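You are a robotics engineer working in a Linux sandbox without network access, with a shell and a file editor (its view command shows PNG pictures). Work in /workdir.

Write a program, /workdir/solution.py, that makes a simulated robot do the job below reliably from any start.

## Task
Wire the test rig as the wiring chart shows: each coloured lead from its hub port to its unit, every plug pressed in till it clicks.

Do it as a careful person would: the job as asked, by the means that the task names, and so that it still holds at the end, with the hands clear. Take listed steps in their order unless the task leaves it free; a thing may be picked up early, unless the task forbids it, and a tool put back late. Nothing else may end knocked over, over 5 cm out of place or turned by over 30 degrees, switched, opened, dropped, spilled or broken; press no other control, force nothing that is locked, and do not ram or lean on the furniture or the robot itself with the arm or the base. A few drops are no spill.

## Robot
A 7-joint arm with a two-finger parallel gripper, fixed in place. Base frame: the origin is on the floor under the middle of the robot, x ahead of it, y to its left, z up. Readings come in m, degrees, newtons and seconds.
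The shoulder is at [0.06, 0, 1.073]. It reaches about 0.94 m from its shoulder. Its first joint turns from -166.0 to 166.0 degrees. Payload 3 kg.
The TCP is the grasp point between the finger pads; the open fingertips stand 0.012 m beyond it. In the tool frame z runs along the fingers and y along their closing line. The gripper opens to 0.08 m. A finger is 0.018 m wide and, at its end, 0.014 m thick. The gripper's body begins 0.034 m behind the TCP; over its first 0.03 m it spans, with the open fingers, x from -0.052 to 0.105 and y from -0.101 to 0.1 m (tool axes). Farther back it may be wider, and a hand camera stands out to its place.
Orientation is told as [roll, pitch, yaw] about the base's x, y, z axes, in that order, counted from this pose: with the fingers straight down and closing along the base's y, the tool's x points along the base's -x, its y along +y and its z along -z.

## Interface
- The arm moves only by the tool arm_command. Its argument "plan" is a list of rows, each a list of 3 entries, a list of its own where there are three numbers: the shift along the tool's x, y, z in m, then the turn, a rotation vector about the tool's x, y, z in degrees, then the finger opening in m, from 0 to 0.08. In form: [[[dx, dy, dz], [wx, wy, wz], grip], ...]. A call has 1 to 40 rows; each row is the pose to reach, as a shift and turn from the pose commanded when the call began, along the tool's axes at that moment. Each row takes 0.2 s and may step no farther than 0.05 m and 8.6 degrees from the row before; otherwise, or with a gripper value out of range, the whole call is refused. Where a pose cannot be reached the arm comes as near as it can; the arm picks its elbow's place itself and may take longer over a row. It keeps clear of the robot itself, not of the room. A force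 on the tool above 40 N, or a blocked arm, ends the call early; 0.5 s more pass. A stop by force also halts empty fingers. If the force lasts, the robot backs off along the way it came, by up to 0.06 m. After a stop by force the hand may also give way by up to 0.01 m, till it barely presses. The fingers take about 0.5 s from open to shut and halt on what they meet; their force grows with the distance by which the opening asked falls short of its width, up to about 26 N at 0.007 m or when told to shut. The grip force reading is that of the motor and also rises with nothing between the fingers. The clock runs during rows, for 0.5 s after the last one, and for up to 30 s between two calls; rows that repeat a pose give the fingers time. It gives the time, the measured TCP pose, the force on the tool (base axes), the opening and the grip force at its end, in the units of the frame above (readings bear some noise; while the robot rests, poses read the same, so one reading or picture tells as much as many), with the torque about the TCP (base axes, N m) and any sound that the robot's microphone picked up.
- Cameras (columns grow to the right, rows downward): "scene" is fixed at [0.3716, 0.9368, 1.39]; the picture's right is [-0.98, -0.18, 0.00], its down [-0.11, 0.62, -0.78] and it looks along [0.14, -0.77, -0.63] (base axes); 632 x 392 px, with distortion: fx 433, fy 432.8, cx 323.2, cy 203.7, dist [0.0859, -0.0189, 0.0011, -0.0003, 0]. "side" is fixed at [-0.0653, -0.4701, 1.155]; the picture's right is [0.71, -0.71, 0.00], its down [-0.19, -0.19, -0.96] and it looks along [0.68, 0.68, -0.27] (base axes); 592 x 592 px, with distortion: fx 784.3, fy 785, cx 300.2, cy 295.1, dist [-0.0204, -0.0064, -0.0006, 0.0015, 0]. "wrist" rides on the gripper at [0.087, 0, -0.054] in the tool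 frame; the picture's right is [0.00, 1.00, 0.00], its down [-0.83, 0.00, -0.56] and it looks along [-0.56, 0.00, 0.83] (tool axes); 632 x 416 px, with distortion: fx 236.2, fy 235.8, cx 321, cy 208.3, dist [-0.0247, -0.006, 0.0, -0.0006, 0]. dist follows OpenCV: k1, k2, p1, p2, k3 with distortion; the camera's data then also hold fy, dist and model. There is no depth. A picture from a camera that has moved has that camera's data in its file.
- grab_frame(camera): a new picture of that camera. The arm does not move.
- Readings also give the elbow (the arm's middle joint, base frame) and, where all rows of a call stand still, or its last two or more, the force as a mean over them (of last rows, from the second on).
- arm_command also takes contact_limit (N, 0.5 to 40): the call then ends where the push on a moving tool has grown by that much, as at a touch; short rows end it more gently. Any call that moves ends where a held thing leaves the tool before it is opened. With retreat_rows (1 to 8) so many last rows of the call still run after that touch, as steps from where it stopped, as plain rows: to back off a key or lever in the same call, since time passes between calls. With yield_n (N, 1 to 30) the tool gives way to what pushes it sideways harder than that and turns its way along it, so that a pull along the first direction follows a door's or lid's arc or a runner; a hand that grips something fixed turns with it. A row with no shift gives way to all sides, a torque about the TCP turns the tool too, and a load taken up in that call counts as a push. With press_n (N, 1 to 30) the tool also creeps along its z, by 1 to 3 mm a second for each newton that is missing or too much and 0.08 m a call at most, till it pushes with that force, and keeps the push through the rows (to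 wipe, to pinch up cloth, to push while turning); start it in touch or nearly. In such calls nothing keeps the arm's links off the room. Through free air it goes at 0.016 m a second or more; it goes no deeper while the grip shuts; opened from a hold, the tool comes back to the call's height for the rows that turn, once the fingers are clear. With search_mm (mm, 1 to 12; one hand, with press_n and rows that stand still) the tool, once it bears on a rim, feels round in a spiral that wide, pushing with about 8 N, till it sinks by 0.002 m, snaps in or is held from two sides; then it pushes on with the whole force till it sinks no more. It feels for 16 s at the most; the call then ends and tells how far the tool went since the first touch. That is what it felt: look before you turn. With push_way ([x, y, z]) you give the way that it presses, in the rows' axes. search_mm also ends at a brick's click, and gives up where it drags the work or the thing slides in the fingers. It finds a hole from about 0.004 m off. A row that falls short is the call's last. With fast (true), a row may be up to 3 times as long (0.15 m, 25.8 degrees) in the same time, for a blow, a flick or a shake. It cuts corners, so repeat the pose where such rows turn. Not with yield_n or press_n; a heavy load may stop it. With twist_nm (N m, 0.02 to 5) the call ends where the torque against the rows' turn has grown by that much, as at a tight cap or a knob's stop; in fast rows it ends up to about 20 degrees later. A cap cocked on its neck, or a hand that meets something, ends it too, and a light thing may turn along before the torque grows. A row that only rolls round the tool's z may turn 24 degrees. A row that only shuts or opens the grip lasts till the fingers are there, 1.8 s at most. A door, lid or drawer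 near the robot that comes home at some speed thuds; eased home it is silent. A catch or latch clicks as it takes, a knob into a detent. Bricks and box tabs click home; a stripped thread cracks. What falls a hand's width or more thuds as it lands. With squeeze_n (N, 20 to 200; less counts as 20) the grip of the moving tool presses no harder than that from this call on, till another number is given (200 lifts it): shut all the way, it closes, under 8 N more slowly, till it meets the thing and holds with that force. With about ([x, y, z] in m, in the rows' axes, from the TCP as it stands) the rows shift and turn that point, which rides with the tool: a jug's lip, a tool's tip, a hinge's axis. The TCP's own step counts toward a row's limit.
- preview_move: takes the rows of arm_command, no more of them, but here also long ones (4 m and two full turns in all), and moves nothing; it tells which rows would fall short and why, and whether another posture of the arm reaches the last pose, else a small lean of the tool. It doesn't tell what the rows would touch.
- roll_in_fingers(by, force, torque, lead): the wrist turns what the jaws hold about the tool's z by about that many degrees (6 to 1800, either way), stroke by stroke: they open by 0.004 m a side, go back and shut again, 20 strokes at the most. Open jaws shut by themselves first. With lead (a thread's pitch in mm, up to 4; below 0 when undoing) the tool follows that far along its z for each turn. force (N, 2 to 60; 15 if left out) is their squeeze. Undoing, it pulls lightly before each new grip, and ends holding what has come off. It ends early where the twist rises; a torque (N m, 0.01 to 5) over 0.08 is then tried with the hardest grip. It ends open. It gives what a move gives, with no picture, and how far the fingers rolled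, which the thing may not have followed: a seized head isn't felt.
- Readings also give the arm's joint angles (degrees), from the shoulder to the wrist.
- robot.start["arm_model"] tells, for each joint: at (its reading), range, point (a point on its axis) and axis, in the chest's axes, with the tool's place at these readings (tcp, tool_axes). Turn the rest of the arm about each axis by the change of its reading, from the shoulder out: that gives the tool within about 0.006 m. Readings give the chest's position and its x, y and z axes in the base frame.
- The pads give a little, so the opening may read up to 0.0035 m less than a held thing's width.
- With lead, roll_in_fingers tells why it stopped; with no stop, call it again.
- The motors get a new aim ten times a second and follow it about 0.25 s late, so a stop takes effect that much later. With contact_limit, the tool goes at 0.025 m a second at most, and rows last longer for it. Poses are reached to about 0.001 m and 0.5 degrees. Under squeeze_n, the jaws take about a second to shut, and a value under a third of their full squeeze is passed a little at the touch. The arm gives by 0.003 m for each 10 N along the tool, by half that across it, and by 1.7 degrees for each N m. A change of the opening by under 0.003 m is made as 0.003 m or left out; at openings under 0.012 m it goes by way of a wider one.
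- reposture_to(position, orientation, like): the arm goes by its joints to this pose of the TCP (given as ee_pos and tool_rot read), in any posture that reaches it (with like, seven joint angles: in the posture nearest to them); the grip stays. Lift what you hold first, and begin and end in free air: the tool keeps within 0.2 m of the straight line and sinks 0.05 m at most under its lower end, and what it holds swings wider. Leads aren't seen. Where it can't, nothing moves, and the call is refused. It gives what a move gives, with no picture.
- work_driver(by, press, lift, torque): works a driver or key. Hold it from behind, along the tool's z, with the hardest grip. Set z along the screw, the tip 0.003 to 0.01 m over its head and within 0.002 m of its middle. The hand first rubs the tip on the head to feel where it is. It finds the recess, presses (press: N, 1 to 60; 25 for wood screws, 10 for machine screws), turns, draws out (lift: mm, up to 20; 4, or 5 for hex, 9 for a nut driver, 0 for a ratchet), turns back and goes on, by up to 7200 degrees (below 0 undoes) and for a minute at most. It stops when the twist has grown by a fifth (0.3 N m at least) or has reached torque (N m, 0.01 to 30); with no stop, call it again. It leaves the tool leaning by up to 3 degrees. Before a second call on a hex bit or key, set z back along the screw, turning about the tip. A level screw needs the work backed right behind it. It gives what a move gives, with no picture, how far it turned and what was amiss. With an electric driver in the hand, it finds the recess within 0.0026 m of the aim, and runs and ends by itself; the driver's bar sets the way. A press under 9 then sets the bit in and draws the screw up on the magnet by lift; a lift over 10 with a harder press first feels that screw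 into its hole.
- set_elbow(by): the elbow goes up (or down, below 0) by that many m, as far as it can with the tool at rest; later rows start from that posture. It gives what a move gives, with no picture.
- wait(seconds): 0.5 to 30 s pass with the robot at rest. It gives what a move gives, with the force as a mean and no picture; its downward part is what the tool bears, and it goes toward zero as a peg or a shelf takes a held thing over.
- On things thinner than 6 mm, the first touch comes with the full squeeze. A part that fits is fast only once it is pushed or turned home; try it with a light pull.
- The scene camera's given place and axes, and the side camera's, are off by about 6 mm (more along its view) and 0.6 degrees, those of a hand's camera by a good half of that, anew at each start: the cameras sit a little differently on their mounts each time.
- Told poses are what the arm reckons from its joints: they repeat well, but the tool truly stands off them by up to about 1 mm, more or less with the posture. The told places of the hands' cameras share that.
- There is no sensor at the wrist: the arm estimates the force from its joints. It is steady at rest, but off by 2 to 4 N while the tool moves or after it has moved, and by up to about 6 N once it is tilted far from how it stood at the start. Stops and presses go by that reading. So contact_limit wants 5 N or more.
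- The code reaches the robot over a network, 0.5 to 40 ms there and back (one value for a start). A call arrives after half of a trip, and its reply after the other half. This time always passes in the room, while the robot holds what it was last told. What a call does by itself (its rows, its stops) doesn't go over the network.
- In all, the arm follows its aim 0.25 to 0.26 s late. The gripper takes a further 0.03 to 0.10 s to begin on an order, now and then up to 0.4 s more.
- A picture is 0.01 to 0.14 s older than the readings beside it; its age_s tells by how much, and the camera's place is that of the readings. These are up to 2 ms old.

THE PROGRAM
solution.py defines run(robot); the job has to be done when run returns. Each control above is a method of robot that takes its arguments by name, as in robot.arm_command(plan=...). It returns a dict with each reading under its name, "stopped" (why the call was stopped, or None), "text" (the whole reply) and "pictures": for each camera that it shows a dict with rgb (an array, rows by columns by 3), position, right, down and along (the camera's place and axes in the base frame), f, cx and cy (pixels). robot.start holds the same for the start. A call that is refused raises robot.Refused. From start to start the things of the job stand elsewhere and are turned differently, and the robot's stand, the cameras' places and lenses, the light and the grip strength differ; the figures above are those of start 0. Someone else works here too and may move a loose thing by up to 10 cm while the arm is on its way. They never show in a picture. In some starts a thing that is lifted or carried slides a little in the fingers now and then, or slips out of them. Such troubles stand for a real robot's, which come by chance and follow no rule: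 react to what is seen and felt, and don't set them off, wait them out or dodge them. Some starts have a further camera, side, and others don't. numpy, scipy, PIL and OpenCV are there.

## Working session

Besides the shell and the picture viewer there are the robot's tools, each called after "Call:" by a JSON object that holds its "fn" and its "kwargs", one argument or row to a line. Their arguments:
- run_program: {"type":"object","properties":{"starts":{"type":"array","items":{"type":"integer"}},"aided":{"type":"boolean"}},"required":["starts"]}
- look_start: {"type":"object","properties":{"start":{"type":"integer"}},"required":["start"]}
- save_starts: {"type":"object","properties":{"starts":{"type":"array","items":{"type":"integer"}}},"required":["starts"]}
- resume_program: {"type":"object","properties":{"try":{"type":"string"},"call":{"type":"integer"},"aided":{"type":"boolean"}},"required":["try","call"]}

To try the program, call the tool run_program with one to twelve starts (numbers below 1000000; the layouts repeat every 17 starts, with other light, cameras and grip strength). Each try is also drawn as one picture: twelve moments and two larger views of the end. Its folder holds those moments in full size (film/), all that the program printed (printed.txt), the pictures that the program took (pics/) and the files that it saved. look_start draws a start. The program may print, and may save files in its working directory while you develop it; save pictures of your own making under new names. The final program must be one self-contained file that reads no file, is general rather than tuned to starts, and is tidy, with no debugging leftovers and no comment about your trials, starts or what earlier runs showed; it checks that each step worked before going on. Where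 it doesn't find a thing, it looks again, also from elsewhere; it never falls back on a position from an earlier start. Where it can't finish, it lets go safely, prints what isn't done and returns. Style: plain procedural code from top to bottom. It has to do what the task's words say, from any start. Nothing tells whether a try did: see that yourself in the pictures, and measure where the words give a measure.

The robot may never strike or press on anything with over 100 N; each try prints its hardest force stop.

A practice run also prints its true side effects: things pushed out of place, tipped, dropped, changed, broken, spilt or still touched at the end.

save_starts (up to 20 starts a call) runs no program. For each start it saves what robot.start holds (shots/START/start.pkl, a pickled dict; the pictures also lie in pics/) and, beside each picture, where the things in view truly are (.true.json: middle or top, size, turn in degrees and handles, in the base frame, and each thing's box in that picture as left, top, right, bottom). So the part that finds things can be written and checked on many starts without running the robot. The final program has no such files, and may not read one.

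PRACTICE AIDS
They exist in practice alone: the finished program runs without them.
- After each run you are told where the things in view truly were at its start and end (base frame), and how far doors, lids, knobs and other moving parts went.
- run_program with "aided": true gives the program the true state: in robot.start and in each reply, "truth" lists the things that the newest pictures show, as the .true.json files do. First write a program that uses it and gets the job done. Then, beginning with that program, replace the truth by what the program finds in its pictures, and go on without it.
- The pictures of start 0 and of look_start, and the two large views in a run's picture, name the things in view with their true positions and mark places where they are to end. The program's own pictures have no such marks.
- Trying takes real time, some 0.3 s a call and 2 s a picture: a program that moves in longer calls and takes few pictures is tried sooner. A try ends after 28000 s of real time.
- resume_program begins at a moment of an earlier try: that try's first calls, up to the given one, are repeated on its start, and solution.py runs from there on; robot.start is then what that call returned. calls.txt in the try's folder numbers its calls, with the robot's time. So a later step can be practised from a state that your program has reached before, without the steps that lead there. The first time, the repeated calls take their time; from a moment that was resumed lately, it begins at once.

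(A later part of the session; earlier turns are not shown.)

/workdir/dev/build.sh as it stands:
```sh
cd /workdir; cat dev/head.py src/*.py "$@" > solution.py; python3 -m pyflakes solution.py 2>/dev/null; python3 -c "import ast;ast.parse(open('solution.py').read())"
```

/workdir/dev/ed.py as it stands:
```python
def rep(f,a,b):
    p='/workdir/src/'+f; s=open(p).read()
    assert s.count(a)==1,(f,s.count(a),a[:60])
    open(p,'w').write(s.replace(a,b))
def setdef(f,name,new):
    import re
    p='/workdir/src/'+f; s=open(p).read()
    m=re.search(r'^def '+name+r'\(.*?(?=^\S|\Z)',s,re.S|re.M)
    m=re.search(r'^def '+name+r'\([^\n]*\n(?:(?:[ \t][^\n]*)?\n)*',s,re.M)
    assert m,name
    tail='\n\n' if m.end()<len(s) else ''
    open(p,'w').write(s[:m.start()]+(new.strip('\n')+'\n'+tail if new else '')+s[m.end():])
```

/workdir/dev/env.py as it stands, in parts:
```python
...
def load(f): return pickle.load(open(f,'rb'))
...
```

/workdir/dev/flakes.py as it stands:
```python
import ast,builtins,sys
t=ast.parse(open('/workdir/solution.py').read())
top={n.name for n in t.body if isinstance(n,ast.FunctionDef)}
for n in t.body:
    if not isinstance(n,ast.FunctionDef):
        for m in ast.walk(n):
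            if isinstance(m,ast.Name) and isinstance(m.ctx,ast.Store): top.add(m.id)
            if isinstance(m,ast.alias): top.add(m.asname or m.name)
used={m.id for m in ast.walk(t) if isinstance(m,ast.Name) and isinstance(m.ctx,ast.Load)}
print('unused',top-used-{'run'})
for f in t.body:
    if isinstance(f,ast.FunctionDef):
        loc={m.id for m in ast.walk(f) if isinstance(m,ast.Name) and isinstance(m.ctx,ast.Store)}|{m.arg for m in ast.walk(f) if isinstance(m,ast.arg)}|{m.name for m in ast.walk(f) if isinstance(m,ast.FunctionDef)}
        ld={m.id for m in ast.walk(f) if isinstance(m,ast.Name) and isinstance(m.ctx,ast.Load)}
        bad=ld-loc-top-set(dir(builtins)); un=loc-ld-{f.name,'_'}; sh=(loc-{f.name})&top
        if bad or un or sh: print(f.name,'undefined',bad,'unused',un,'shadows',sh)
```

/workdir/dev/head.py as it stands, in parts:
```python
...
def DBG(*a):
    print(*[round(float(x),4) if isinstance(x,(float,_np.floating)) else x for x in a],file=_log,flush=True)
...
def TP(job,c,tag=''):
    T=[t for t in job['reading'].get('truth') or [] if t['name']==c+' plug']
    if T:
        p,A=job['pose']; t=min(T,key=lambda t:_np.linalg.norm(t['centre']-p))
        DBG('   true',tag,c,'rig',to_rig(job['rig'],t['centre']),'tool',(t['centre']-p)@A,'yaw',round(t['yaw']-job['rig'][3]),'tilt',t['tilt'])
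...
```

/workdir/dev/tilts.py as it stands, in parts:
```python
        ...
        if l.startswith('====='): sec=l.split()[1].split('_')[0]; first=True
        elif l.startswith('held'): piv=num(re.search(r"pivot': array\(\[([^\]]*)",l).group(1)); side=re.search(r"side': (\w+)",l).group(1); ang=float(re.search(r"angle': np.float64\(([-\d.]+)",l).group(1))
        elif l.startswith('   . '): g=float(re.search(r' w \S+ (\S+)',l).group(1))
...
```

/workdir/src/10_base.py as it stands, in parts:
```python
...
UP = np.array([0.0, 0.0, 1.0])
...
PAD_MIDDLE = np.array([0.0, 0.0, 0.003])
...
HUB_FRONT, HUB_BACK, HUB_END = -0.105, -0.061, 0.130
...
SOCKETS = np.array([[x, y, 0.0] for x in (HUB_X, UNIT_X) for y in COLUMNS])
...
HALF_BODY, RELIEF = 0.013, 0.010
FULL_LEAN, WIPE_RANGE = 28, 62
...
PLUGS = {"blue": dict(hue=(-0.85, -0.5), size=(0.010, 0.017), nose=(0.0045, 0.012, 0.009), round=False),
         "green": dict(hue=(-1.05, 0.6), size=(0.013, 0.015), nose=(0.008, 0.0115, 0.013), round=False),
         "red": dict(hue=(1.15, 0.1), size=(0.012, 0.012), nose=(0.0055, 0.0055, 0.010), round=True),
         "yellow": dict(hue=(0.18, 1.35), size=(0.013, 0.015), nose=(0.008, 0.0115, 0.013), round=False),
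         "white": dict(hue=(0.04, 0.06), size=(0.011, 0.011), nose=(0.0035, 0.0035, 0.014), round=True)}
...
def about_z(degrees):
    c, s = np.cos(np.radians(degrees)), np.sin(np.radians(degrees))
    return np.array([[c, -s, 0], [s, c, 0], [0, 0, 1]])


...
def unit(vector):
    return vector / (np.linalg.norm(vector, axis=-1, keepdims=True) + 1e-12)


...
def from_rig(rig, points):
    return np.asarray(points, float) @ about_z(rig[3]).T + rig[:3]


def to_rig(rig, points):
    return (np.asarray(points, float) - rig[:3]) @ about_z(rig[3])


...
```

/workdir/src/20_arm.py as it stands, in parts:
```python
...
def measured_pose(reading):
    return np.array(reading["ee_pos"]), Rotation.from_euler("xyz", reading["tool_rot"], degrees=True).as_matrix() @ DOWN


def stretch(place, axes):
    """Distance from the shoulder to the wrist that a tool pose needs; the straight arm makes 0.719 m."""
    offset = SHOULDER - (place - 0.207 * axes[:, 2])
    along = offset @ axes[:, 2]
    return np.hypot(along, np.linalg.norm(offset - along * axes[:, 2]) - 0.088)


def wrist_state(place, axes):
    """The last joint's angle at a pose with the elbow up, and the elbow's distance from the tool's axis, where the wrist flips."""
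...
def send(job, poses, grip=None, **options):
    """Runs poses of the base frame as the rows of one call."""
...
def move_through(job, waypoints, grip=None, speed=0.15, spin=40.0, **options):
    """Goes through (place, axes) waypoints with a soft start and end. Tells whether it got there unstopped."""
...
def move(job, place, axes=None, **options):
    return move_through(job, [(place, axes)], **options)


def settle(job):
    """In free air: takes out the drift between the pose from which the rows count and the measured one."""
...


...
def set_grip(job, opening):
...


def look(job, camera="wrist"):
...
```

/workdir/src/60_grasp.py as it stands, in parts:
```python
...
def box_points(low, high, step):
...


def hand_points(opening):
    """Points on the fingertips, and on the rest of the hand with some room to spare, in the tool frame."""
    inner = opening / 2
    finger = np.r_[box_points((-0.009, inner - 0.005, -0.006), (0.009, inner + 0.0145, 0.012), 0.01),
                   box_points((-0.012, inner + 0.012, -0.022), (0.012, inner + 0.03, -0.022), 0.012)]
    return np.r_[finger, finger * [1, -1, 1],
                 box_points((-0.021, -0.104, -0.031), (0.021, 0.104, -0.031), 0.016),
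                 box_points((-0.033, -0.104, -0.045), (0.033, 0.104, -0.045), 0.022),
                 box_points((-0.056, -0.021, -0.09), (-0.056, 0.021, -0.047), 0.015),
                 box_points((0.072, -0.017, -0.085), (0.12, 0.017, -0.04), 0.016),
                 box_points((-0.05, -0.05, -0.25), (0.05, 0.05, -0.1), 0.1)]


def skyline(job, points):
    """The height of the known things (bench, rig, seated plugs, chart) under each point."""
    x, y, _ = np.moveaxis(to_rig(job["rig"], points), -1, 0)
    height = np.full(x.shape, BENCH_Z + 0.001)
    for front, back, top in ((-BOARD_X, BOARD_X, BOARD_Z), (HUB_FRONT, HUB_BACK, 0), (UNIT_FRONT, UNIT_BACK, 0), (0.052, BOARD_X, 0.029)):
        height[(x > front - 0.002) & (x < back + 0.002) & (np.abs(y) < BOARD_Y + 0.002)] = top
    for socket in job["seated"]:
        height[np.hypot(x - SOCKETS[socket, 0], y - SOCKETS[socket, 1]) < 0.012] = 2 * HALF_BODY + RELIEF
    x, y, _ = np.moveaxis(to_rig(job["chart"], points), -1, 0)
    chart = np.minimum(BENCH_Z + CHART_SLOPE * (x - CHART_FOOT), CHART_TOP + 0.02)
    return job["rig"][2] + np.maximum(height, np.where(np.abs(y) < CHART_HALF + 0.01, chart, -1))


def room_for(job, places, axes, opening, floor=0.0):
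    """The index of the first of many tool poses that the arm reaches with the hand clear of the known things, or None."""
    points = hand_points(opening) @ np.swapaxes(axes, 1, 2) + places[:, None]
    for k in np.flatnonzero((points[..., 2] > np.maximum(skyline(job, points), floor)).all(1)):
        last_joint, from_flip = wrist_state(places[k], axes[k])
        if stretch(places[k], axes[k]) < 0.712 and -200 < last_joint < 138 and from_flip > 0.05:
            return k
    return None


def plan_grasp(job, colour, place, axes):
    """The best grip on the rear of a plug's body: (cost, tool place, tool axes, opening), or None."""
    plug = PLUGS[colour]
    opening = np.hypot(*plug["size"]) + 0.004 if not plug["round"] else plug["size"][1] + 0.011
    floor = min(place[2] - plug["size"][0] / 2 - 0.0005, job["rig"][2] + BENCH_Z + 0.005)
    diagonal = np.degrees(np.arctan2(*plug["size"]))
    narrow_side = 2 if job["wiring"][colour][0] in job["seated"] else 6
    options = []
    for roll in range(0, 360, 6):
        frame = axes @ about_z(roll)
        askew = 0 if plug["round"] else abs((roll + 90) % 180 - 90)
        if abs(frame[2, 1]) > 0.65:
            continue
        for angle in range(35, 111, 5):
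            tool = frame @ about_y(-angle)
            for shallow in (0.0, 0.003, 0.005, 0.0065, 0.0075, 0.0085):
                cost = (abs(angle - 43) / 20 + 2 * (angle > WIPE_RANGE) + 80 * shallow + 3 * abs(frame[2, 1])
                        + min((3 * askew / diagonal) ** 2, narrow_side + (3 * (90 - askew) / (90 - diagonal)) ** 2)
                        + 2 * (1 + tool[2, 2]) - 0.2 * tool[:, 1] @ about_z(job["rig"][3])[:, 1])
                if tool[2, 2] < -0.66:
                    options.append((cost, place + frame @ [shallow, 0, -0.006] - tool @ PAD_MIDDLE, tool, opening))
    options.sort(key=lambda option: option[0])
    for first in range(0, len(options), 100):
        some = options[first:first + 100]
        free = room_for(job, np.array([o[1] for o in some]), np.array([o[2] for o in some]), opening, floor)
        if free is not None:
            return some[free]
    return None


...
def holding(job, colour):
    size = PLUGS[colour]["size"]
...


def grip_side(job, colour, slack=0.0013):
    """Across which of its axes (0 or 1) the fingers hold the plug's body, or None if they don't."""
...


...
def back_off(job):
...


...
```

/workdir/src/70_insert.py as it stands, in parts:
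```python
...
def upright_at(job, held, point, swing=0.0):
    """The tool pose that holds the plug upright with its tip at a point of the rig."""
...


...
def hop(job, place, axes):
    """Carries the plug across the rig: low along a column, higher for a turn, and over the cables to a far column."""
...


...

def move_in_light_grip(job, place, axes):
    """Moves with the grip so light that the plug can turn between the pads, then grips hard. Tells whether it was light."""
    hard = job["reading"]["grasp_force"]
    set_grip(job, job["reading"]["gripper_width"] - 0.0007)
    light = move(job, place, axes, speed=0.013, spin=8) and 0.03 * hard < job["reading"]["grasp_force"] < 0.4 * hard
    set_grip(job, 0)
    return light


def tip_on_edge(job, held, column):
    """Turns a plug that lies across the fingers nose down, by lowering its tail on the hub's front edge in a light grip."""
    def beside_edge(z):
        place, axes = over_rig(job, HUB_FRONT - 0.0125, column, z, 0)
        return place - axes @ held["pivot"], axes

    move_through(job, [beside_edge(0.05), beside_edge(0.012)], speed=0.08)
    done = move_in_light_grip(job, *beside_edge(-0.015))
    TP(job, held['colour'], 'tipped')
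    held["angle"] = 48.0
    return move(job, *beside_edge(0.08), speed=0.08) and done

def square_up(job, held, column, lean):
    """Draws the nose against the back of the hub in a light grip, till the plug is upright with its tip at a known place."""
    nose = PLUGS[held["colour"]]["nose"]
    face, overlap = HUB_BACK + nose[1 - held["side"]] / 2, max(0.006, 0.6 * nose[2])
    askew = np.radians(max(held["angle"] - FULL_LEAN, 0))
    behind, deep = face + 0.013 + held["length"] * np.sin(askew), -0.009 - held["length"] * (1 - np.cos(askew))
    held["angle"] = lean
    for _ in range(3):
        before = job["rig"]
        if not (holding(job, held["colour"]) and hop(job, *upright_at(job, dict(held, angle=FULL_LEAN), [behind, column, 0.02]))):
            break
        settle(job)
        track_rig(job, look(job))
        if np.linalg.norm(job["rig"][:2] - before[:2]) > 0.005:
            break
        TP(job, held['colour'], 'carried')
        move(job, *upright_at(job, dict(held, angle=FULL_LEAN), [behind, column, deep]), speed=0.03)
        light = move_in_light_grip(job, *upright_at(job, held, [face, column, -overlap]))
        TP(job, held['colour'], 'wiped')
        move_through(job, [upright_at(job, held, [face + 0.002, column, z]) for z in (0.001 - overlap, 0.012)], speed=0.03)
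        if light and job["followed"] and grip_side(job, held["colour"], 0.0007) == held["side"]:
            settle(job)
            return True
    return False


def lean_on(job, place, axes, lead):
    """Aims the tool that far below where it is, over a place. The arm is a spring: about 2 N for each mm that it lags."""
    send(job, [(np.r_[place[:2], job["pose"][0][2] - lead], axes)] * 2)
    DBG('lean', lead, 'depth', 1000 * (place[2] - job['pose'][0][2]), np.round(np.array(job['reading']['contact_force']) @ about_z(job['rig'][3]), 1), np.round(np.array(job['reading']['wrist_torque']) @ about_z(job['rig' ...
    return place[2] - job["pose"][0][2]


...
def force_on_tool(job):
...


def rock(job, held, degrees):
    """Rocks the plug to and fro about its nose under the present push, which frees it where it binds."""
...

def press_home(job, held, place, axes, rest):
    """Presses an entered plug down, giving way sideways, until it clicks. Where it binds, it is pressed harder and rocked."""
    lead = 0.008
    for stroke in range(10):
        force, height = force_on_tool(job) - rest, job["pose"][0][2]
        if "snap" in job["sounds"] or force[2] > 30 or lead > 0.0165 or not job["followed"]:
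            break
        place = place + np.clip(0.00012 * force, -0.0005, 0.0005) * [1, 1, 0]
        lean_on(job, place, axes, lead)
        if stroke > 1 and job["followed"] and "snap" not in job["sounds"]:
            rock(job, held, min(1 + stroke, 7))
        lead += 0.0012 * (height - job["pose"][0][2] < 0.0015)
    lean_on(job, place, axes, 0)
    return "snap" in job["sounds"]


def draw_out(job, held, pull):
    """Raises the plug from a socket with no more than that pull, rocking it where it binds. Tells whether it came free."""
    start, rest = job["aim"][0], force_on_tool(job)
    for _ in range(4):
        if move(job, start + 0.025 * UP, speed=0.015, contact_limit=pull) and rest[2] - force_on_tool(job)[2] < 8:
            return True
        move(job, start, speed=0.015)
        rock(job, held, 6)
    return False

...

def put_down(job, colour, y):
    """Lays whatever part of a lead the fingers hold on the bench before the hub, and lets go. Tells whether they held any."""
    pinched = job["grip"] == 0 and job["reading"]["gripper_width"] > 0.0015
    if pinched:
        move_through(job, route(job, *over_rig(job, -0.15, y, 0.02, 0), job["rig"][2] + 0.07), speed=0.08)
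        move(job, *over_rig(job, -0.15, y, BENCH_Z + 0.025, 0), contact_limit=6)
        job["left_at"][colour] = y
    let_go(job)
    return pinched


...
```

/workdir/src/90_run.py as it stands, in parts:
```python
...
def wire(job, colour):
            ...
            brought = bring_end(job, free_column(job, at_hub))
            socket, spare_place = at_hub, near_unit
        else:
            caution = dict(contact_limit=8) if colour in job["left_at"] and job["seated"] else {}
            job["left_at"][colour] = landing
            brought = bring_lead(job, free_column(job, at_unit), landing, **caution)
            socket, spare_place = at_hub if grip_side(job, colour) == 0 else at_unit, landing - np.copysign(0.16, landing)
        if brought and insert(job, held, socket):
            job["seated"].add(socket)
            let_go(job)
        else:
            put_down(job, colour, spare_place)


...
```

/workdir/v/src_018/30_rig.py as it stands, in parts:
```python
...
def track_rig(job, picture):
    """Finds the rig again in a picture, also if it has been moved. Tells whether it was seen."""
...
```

View /workdir/v/a.png

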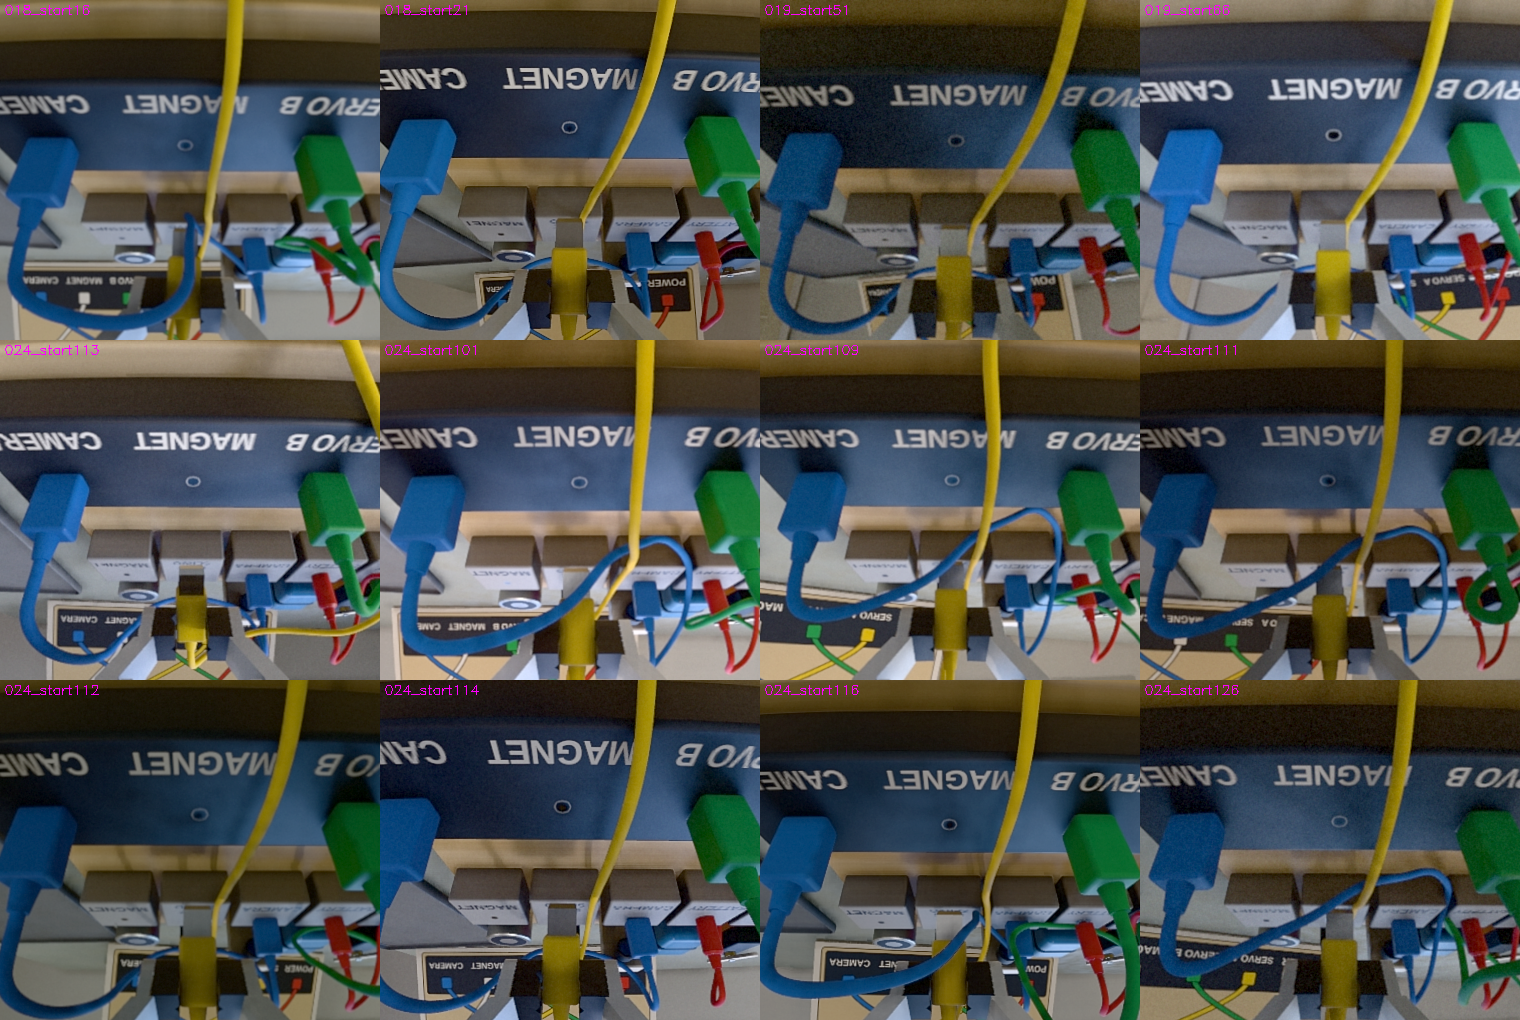

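```bash
cd /workdir && rm -rf v/src_024 && cp -r src v/src_024 && cat > /tmp/e.py <<'E'
exec(open('/workdir/dev/ed.py').read())
setdef('70_insert.py','move_in_light_grip','''
def move_in_light_grip(job, place, axes):
    """Moves with the grip so light that the plug can turn between the pads, then grips hard. Tells whether it did."""
    width, hard = job["reading"]["gripper_width"], job["reading"]["grasp_force"]

    def light():
        return 0.03 * hard < job["reading"]["grasp_force"] < 0.4 * hard

    for bite in (0.001, 0.0013):
        set_grip(job, width - bite)
        if not light():
            send(job, [job["aim"]] * 3)
        moved = light() and move(job, place, axes, speed=0.013, spin=8)
        DBG('! heavy', job['reading']['grasp_force'], hard) if not light() else 0
        set_grip(job, 0)
        if moved:
            return True
    return False
''')
setdef('70_insert.py','square_up','''
def square_up(job, held, column, lean):
    """Draws the nose against the back of the hub in a light grip, till the plug is upright with its tip at a known place.

    A cable that trails over the hub is dodged by a step to the side.
    """
    colour = held["colour"]
    nose = PLUGS[colour]["nose"]
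    face, overlap = HUB_BACK + nose[1 - held["side"]] / 2, max(0.006, 0.6 * nose[2])
    askew = np.radians(max(held["angle"] - FULL_LEAN, 0))
    behind, deep = face + 0.013 + held["length"] * np.sin(askew), -0.009 - held["length"] * (1 - np.cos(askew))
    aside = column if job["wiring"][colour][0] in job["seated"] else column - np.copysign(0.008, job["left_at"][colour] - column)
    leaning = dict(held, angle=FULL_LEAN)
    held["angle"] = lean
    for _ in range(3):
        before = job["rig"]
        if not (holding(job, colour) and hop(job, *upright_at(job, leaning, [behind, column, 0.02]))):
            break
        settle(job)
        track_rig(job, look(job))
        if np.linalg.norm(job["rig"][:2] - before[:2]) > 0.005:
            break
        TP(job, held['colour'], 'carried')
        move_through(job, [upright_at(job, leaning, [behind, aside, z]) for z in (0.016, deep)], speed=0.03)
        wiped = move_in_light_grip(job, *upright_at(job, held, [face, aside, -overlap]))
        TP(job, held['colour'], 'wiped')
        move_through(job, [upright_at(job, held, [face + 0.002 if wiped else behind, aside, z]) for z in (0.001 - overlap, 0.012)], speed=0.03)
        if wiped and job["followed"] and grip_side(job, colour, 0.0007) == held["side"]:
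            settle(job)
            return True
    return False
''')
setdef('70_insert.py','press_home','''
def press_home(job, held, place, axes, rest):
    """Presses an entered plug down, giving way sideways, until it has clicked and is fully in. Tells whether it clicked.

    Where it binds, it is pressed harder and rocked.
    """
    bottom = place[2] - PLUGS[held["colour"]]["nose"][2] + 0.001

    def home():
        return "snap" in job["sounds"] and job["pose"][0][2] < bottom

    lead, after_click = 0.008, 0
    for stroke in range(11):
        force, height = force_on_tool(job) - rest, job["pose"][0][2]
        after_click += "snap" in job["sounds"]
        if home() or after_click > 2 or force[2] > 30 or lead > 0.0165 or not job["followed"]:
            break
        place = place + np.clip(0.00012 * force, -0.0005, 0.0005) * [1, 1, 0]
        lean_on(job, place, axes, lead)
        if stroke > 1 and job["followed"] and not home():
            rock(job, held, min(1 + stroke, 7))
        lead += 0.0012 * (height - job["pose"][0][2] < 0.0015)
    lean_on(job, place, axes, 0)
    return "snap" in job["sounds"]
''')
rep('70_insert.py','''def put_down(job''','''def leave_plug(job, held, socket):
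    """Lets a seated plug go. A hand that has turned aside for it first turns back over it, to unwind the cable."""
    open_fingers(job)
    if held["side"] == 0:
        hop(job, *upright_at(job, held, SOCKETS[socket] + 0.035 * UP))
    back_off(job)


def put_down(job''')
setdef('60_grasp.py','let_go','''
def open_fingers(job):
    set_grip(job, max(job["reading"]["gripper_width"], 0.012) + 0.012)


def let_go(job):
    open_fingers(job)
    back_off(job)
''')
rep('90_run.py','''            job["seated"].add(socket)
            let_go(job)''','''            job["seated"].add(socket)
            leave_plug(job, held, socket)''')
rep('60_grasp.py','''                   box_points((-0.012, inner + 0.012, -0.022), (0.012, inner + 0.03, -0.022), 0.012)]
''','''                   box_points((-0.01, inner + 0.008, -0.011), (0.01, inner + 0.021, -0.011), 0.012),
                   box_points((-0.011, inner + 0.01, -0.016), (0.011, inner + 0.025, -0.016), 0.012),
                   box_points((-0.012, inner + 0.012, -0.022), (0.012, inner + 0.03, -0.022), 0.012)]
''')
E
python3 /tmp/e.py; grep -n "def let_go" -A12 src/60_grasp.py | head -20; sh dev/lg.sh 024_start134 green2_286 red6_407 | grep -v "^ \. " | head -24;  sh dev/lg.sh 024_start115 yellow1_539 | grep -v "^ \. " | head -14; sh dev/lg.sh 024_start115 white3_1867 | grep -v "^ \. " | head -10
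```

```text
209:def let_go(job):
210-    open_fingers(job)
211-    back_off(job)
===== green2_286
track 20 [-1.3996 -0.674 -0.2458]
fit green [-0.1338 0.0636 -0.023 ] [-0.669 -0.416 -0.616] 0.6784 0.8984 [0.9099 0.9498]
plug green [-0.1342 0.0634 -0.0224] [-0.66 -0.42 -0.62] roll 0.66 cost 4.4 err [0.3 0.2 -1.9] 1 -2
fit green [0.034 0.1038 0.0091] [0.1103 -0.0279 -0.9935] 0.1125 0.5506 [0.9166 0.2681]
last look [0.9309] [-0.2272 -0.0964 -0.1784] tool z [-0.2034 0.0828 -0.9756] y [-0.6476 0.736 0.1974]
plug green [-0.1343 0.0635 -0.0223] [-0.65 -0.41 -0.64] roll 0.65 cost 4.4 err [0.2 0.3 -1.8] -1 -3
NOT FOLLOWED stopped in row 5: the force on the tool changed by as much as was asked; the commanded pose now lies on the row's line, as far along as the tool got []
NOT FOLLOWED stopped in row 3: the force on the tool changed by as much as was asked; the commanded pose now lies on the row's line, as far along as the tool got []
NOT FOLLOWED stopped in row 4: the force on the tool changed by as much as was asked; the commanded pose now lies on the row's line, as far along as the tool got []
! blocked
track 19 [0.1696 -0.2535 -0.0101]
fit green [-0.1343 0.0637 -0.0225] [-0.6564 -0.4135 -0.631 ] 0.6782 0.8925 [0.9078 0.9494]
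plug green [-0.1345 0.0635 -0.0225] [-0.65 -0.42 -0.64] roll 0.65 cost 4.4 err [0.2 0.1 -1.9] -1 -2
fit green [0.0189 0.1041 0.0199] [-0.4354 -0.0145 -0.9001] 0.4194 0.5725 [0.9359 0.2286]
last look [0.9154] [-0.173 -0.3246 -0.2237] tool z [-0.186 0.0915 -0.9783] y [-0.657 0.7287 0.1931]
plug green [-0.1347 0.0635 -0.0223] [-0.65 -0.41 -0.64] roll 0.65 cost 4.4 err [0.1 0.2 -1.7] -1 -3
NOT FOLLOWED stopped in row 5: the force on the tool changed by as much as was asked; the commanded pose now lies on the row's line, as far along as the tool got []
NOT FOLLOWED stopped in row 3: the force on the tool changed by as much as was asked; the commanded pose now lies on the row's line, as far along as the tool got []
NOT FOLLOWED stopped in row 4: the force on the tool changed by as much as was asked; the commanded pose now lies on the row's line, as far along as the tool got []
! blocked
track 19 [0.1487 -0.2954 0.0259]
fit green [-0.1345 0.0639 -0.0223] [-0.6556 -0.4153 -0.6307] 0.6699 0.898 [0.9148 0.949 ]
plug green [-0.1347 0.0637 -0.0219] [-0.65 -0.41 -0.63] roll 0.65 cost 4.3 err [0.2 0.1 -1.3] 0 -2
===== yellow1_539
track 13 [1.4212 -0.295 -0.115 ]
fit yellow [-0.1399 -0.0517 -0.0233] [-0.2466 -0.7986 -0.549 ] 0.7882 0.7384 [0.6853 0.7239]
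! again
track 21 [-0.1827 -1.1256 -0.0163]
fit yellow [-0.1397 -0.0516 -0.0224] [-0.2456 -0.8158 -0.5236] 0.8077 0.8088 [0.8134 0.7533]
plug yellow [-0.1395 -0.052 -0.0237] [-0.22 -0.77 -0.59] roll 0.76 cost 3.4 err [-0.3 0.1 -0.8] -1 -3
fit yellow [0.07 -0.011 0.0142] [0.4879 0.1496 -0.86 ] 0.5086 0.6198 [0.7178 0. ]
fit yellow [-0.1226 -0.0184 -0.0184] [0.5598 0.7533 -0.3452] 0.9362 0.5141 [0.5248 0.3518]
last look [0.7396] [-0.0263 0.3024 0.1746] tool z [-0.1169 -0.1253 -0.9852] y [-0.9744 0.2062 0.0894]
plug yellow [-0.1395 -0.0517 -0.0229] [-0.23 -0.79 -0.56] roll 0.79 cost 3.4 err [-0.4 0.3 -0. ] 1 -3
NOT FOLLOWED stopped in row 3: the force on the tool changed by as much as was asked; the commanded pose now lies on the row's line, as far along as the tool got []
NOT FOLLOWED stopped in row 2: the force on the tool changed by as much as was asked; the commanded pose now lies on the row's line, as far along as the tool got []
! blocked
===== white3_1867
track 15 [0.4952 -1.3327 -0.2075]
fit white [0.0548 -0.0786 -0.0234] [0.8711 0.11 -0.4786] 0.4233 0.955 [0.743 0.3673]
fit white [0.0762 -0.1002 -0.0489] [0.7589 -0.1797 -0.6259] -0.346 0.948 [0.705 0.5324]
fit white [0.0117 0.0657 0.0271] [-0.9142 -0.2057 0.3491] -0.5211 0.9334 [0.8644 0.2133]
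fit white [-0.1261 -0.1014 -0.0237] [-0.7498 -0.0987 -0.6542] 0.6839 0.9226 [0.956 0.9766]
plug white [-0.1254 -0.1014 -0.0245] [-0.72 -0.1 -0.69] roll 0.67 cost 0.2 err [-0.2 -0.5 -1.1] -1 -25
last look [0.9436] [0.1716 0.9104 0.5294] tool z [-0.0216 -0.0164 -0.9996] y [-0.1293 0.9915 -0.0135]
plug white [-0.1257 -0.1011 -0.0238] [-0.72 -0.11 -0.69] roll 0.68 cost 0.2 err [-0.6 -0.4 -0.4] 0 -26
NOT FOLLOWED stopped in row 5: the force on the tool changed by as much as was asked; the commanded pose now lies on the row's line, as far along as the tool got []
```

```bash
cd /workdir && cat > dev/blocked.py <<'E'
exec(open('/workdir/dev/env.py').read())
import re
for r in sorted(sum([glob.glob(f'/workdir/runs/{a}*') for a in sys.argv[1:]],[])):
    L=open(r+'/log.txt').read().split('\n')
    for i,l in enumerate(L):
        w=l.split()
        if not w: continue
        if w[0]=='=====': sec=w[1]
        if w[0]=='pic': f=f'{r}/{w[1]}.pkl'
        if w[0]=='plug': pl=l
        if w[0]=='.': dot=l
        if l.startswith('! blocked'):
            job=load(f)['job']; g=re.findall(r'\[([^\]]*)\]',dot)
            p=from_rig(job['rig'],np.array(g[0].split(),float)); A=measured_pose(dict(ee_pos=p,tool_rot=eval(g[1])))[1]
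            op=float(re.search(r' w (\S+)',dot).group(1)); H=hand_points(op); P=H@A.T+p; c=P[:,2]-skyline(job,P); c[H[:,2]>0.005]+=0.003; k=c.argmin()
            print(r[-12:],sec,re.findall(r'\[([^\]]*)\]',pl)[0],'| tcp',g[0],'F',g[2],'| clear',round(c[k]*1000,1),H[k],to_rig(job['rig'],P[k]))
E
python3 dev/blocked.py 018 019 024 | sed -E 's/ +/ /g'
```

```text
/018_start14 red6_286 0.0095 -0.2345 -0.0353 | tcp 0.0096 -0.2428 -0.0231 F 0.4 0.2 1.5 | clear 8.0 [-0.009 -0.026 0.012] [-0.0163 -0.2401 -0.038 ]
/019_start51 yellow8_361 -0.1668 -0.021 -0.0269 | tcp -0.1649 -0.0134 0.0128 F 0.6 -0.2 1.2 | clear 31.7 [-0.007 0.104 -0.031] [-0.1049 0.0753 0.0317]
024_start109 red6_230 -0.0719 -0.2292 -0.0361 | tcp -0.0751 -0.2368 -0.0232 F 0.7 -0.7 1.2 | clear 7.8 [-0.009 0.0261 0.012 ] [-0.0506 -0.2457 -0.0382]
024_start115 yellow1_539 -0.1395 -0.0517 -0.0229 | tcp -0.1383 -0.0502 -0.0071 F -2.8 -1.7 2.2 | clear -0.6 [-0.01 -0.0326 -0.011 ] [-0.1033 -0.0459 -0.0006]
024_start115 yellow1_539 -0.1397 -0.0513 -0.0228 | tcp -0.1382 -0.0501 -0.0061 F -4.3 -0.8 -0.2 | clear 0.3 [-0.01 -0.033 -0.011] [-0.1028 -0.0462 0.0003]
024_start115 yellow1_539 -0.1395 -0.0515 -0.0233 | tcp -0.138 -0.0497 -0.0069 F -3.1 -1.7 -0.6 | clear -0.3 [-0.01 -0.0326 -0.011 ] [-0.103 -0.0457 -0.0003]
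024_start115 white3_1867 -0.1257 -0.1011 -0.0238 | tcp -0.1224 -0.0991 -0.0031 F -4.6 0.7 3.7 | clear 13.8 [-0.011 -0.0358 -0.016 ] [-0.1069 -0.1328 0.0138]
024_start115 white3_1867 -0.1263 -0.0985 -0.0236 | tcp -0.1234 -0.0962 -0.0034 F -4.8 -1. 5.8 | clear 14.7 [-0.009 0.0256 0.012 ] [-0.1159 -0.0705 -0.0163]
024_start115 white3_1867 -0.1259 -0.099 -0.0239 | tcp -0.1221 -0.0983 -0.0061 F -3. -1.3 4.8 | clear 8.3 [-0.011 -0.0362 -0.016 ] [-0.1062 -0.1333 0.0083]
024_start134 green2_286 -0.1343 0.0635 -0.0223 | tcp -0.1336 0.0614 -0.0034 F -4.3 -2.6 2.9 | clear 0.5 [-0.01 -0.0329 -0.011 ] [-0.1029 0.0428 0.0005]
024_start134 green2_286 -0.1347 0.0635 -0.0223 | tcp -0.1333 0.062 -0.0017 F -2.5 0.9 2.4 | clear 1.8 [-0.01 -0.0331 -0.011 ] [-0.1022 0.0437 0.0018]
024_start134 green2_286 -0.1349 0.0637 -0.0218 | tcp -0.1343 0.0617 -0.0035 F -3.6 -0.9 4.1 | clear 0.4 [-0.01 -0.0329 -0.011 ] [-0.1037 0.0429 0.0004]
024_start134 green2_1749 -0.1305 0.1113 -0.0215 | tcp -0.1267 0.11 -0.0094 F -1.2 -0.3 11.3 | clear 6.8 [-0.056 0.007 -0.047] [-0.076 0.1001 0.0428]
```

```bash
cd /workdir && cat > /tmp/e.py <<'E'
exec(open('/workdir/dev/ed.py').read())
rep('60_grasp.py','''                 box_points((-0.056, -0.021, -0.09), (-0.056, 0.021, -0.047), 0.015),
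''','''                 box_points((-0.044, -0.021, -0.045), (-0.044, 0.021, -0.045), 0.015),
                 box_points((-0.056, -0.021, -0.09), (-0.056, 0.021, -0.047), 0.015),
''')
rep('60_grasp.py','''def skyline(job, points):
    """The height of the known things (bench, rig, seated plugs, chart) under each point."""''','''def skyline(job, points, headroom):
    """The height of the known things under each point: bench, rig, chart, and seated plugs with headroom for their cables."""''')
rep('60_grasp.py','''< 0.012] = 2 * HALF_BODY + RELIEF''','''< 0.012] = 2 * HALF_BODY + RELIEF + headroom''')
setdef('60_grasp.py','room_for','''
def room_for(job, places, axes, opening, floor=0.0, headroom=0.0):
    """The index of the first of many tool poses that the arm reaches with the hand clear of the known things, or None."""
    for first in range(0, len(places), 100):
        points = hand_points(opening) @ np.swapaxes(axes[first:first + 100], 1, 2) + places[first:first + 100, None]
        for k in first + np.flatnonzero((points[..., 2] > np.maximum(skyline(job, points, headroom), floor)).all(1)):
            last_joint, from_flip = wrist_state(places[k], axes[k])
            if stretch(places[k], axes[k]) < 0.712 and -200 < last_joint < 138 and from_flip > 0.05:
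                return k
    return None
''')
rep('60_grasp.py','''tool @ PAD_MIDDLE, tool, opening))
    options.sort(key=lambda option: option[0])
    for first in range(0, len(options), 100):
        some = options[first:first + 100]
        free = room_for(job, np.array([o[1] for o in some]), np.array([o[2] for o in some]), opening, floor)
        if free is not None:
            return some[free]
    return None
''','''tool @ PAD_MIDDLE, tool))
    if not options:
        return None
    costs, places, tools = map(np.array, zip(*sorted(options, key=lambda option: option[0])))
    grasps = []
    for headroom, penalty in ((0.012, 0), (0, 1.5)):
        free = room_for(job, places, tools, opening, floor, headroom)
        if free is not None:
            grasps.append((costs[free] + penalty, places[free], tools[free], opening))
    return min(grasps, key=lambda grasp: grasp[0], default=None)
''')
E
python3 /tmp/e.py; sed -i 's/skyline(job,P)/skyline(job,P,0)/' dev/blocked.py
cat > /tmp/g.py <<'E'
exec(open('/workdir/dev/env.py').read())
import re
old={'DBG':DBG}
for f in sorted(glob.glob('/workdir/v/src_024/*.py')): exec(open(f).read(),old)
n=0;T=0
for r in sorted(sum([glob.glob(f'/workdir/runs/{a}*') for a in sys.argv[1:]],[])):
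    L=open(r+'/log.txt').read().split('\n'); seen=set()
    for i,l in enumerate(L):
        w=l.split()
        if not w: continue
        if w[0]=='=====': sec=w[1]
        if w[0]=='pic': f=f'{r}/{w[1]}.pkl'
        if w[0]=='plug' and L[i-1].startswith('last') and sec not in seen:
            seen.add(sec)
            job=load(f)['job']; g=[np.array(x.split(),float) for x in re.findall(r'\[([^\]]*)\]',l)]
            if abs(g[0][1])>0.2 or g[0][0]<-0.2: continue
            roll=float(re.search(r'roll (\S+)',l).group(1)); p=from_rig(job['rig'],g[0]); z=unit(about_z(job['rig'][3])@g[1])
            y=unit(np.cross(UP,z)); x=np.cross(y,z); s=np.clip(roll/abs(x[2]),-1,1); y=y*np.sqrt(1-s*s)-x*s; A=np.c_[np.cross(y,z),y,z]
            a=old['plan_grasp'](job,w[1],p,A); t=time.time(); b=plan_grasp(job,w[1],p,A); T=max(T,time.time()-t); n+=1
            ang=lambda q: q and (round(q[0],1),round(np.degrees(np.arccos(z@q[2][:,2]))))
            if (a is None)!=(b is None) or a and abs(a[0]-b[0])>0.3: print(r[-12:],sec,g[0],g[1],roll,ang(a),ang(b))
print(n,T)
E
python3 /tmp/g.py 018 019 024 | sed -E 's/np.float64//g; s/ +/ /g'
```

```text
/018_start16 yellow1_520 [-0.1304 -0.066 -0.0253] [ 0.19 -0.83 -0.53] 0.85 ((10.6), 65) ((12.1), 65)
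/018_start34 red0_306 [-0.1435 0.0006 -0.0263] [-0.65 -0.31 -0.7 ] 0.1 ((0.3), 35) ((0.8), 55)
/019_start52 white3_477 [-0.1386 -0.088 -0.0249] [-0.75 -0.17 -0.64] 0.67 ((-0.1), 45) ((1.2), 60)
/019_start53 white3_498 [-0.1389 -0.0904 -0.0252] [-0.74 -0.17 -0.65] 0.1 ((0.0), 40) ((1.3), 60)
/019_start55 white3_597 [-0.1252 -0.0794 -0.024 ] [-0.74 -0.01 -0.67] 0.09 ((0.5), 45) ((1.6), 60)
/019_start65 yellow1_415 [-0.1494 -0.0766 -0.0253] [-0.89 -0.03 -0.46] 0.87 ((2.5), 40) ((3.7), 60)
/019_start65 white3_515 [-0.1382 -0.0996 -0.0247] [-0.74 -0.24 -0.63] 0.49 ((0.8), 55) ((1.9), 60)
024_start111 green2_173 [-0.1382 0.0537 -0.0236] [-0.66 -0.39 -0.65] 0.7 ((3.6), 45) ((3.9), 50)
024_start112 white3_559 [-0.1412 -0.0856 -0.0239] [-0.76 -0.09 -0.64] -0.37 ((0.4), 40) ((1.0), 60)
024_start113 yellow8_444 [-0.1235 0.0123 -0.0227] [-0.61 -0.43 -0.67] 0.32 ((1.4), 40) ((1.8), 50)
024_start113 yellow1_501 [-0.1369 0.0294 -0.0277] [-0.34 -0.84 -0.43] 0.69 ((5.2), 45) ((6.7), 45)
024_start113 yellow1_532 [-0.1216 -0.014 -0.018 ] [-0.37 0.16 -0.91] 0.02 ((1.2), 35) ((1.5), 40)
024_start113 white3_693 [-0.1355 -0.1037 -0.0252] [-0.66 -0.37 -0.65] -0.26 ((0.3), 45) ((1.4), 60)
024_start115 yellow8_478 [-0.1305 -0.0242 -0.0231] [-0.69 -0.16 -0.7 ] 0.1 ((0.7), 40) ((1.2), 60)
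024_start115 yellow1_539 [-0.1395 -0.0517 -0.0229] [-0.23 -0.79 -0.56] 0.79 ((3.3), 45) ((5.2), 45)
024_start115 white3_1867 [-0.1257 -0.1011 -0.0238] [-0.72 -0.11 -0.69] 0.68 ((0.2), 45) ((1.5), 60)
024_start134 green2_286 [-0.1343 0.0635 -0.0223] [-0.65 -0.41 -0.64] 0.65 ((4.4), 45) ((5.8), 60)
024_start134 white9_733 [-0.1705 -0.086 -0.0377] [-0.5 -0.87 -0. ] -0.0 ((6.1), 105) ((7.6), 105)
024_start134 white3_1553 [-0.1448 -0.0516 -0.0334] [-0.79 -0.58 -0.17] -0.52 ((5.9), 105) ((7.4), 105)
024_start134 green2_1749 [-0.1305 0.1113 -0.0215] [-0.63 0.24 -0.74] 0.55 ((3.3), 45) ((4.0), 55)
024_start134 green2_1848 [-0.1402 0.108 -0.0206] [-0.54 0.36 -0.76] 0.25 ((1.4), 40) ((3.3), 45)
024_start141 yellow1_452 [-0.1429 0.0181 -0.0248] [-0.35 -0.7 -0.62] -0.02 ((3.6), 55) ((5.1), 60)
233 0.14315509796142578
```

```bash
cd /workdir && sed -i 's/((0.012, 0), (0, 1.5))/((0.01, 0), (0, 1.5))/' src/60_grasp.py && sh dev/build.sh && python3 dev/flakes.py | grep -v "undefined set() unused set()"
```

```text
unused {'SCENE'}
```

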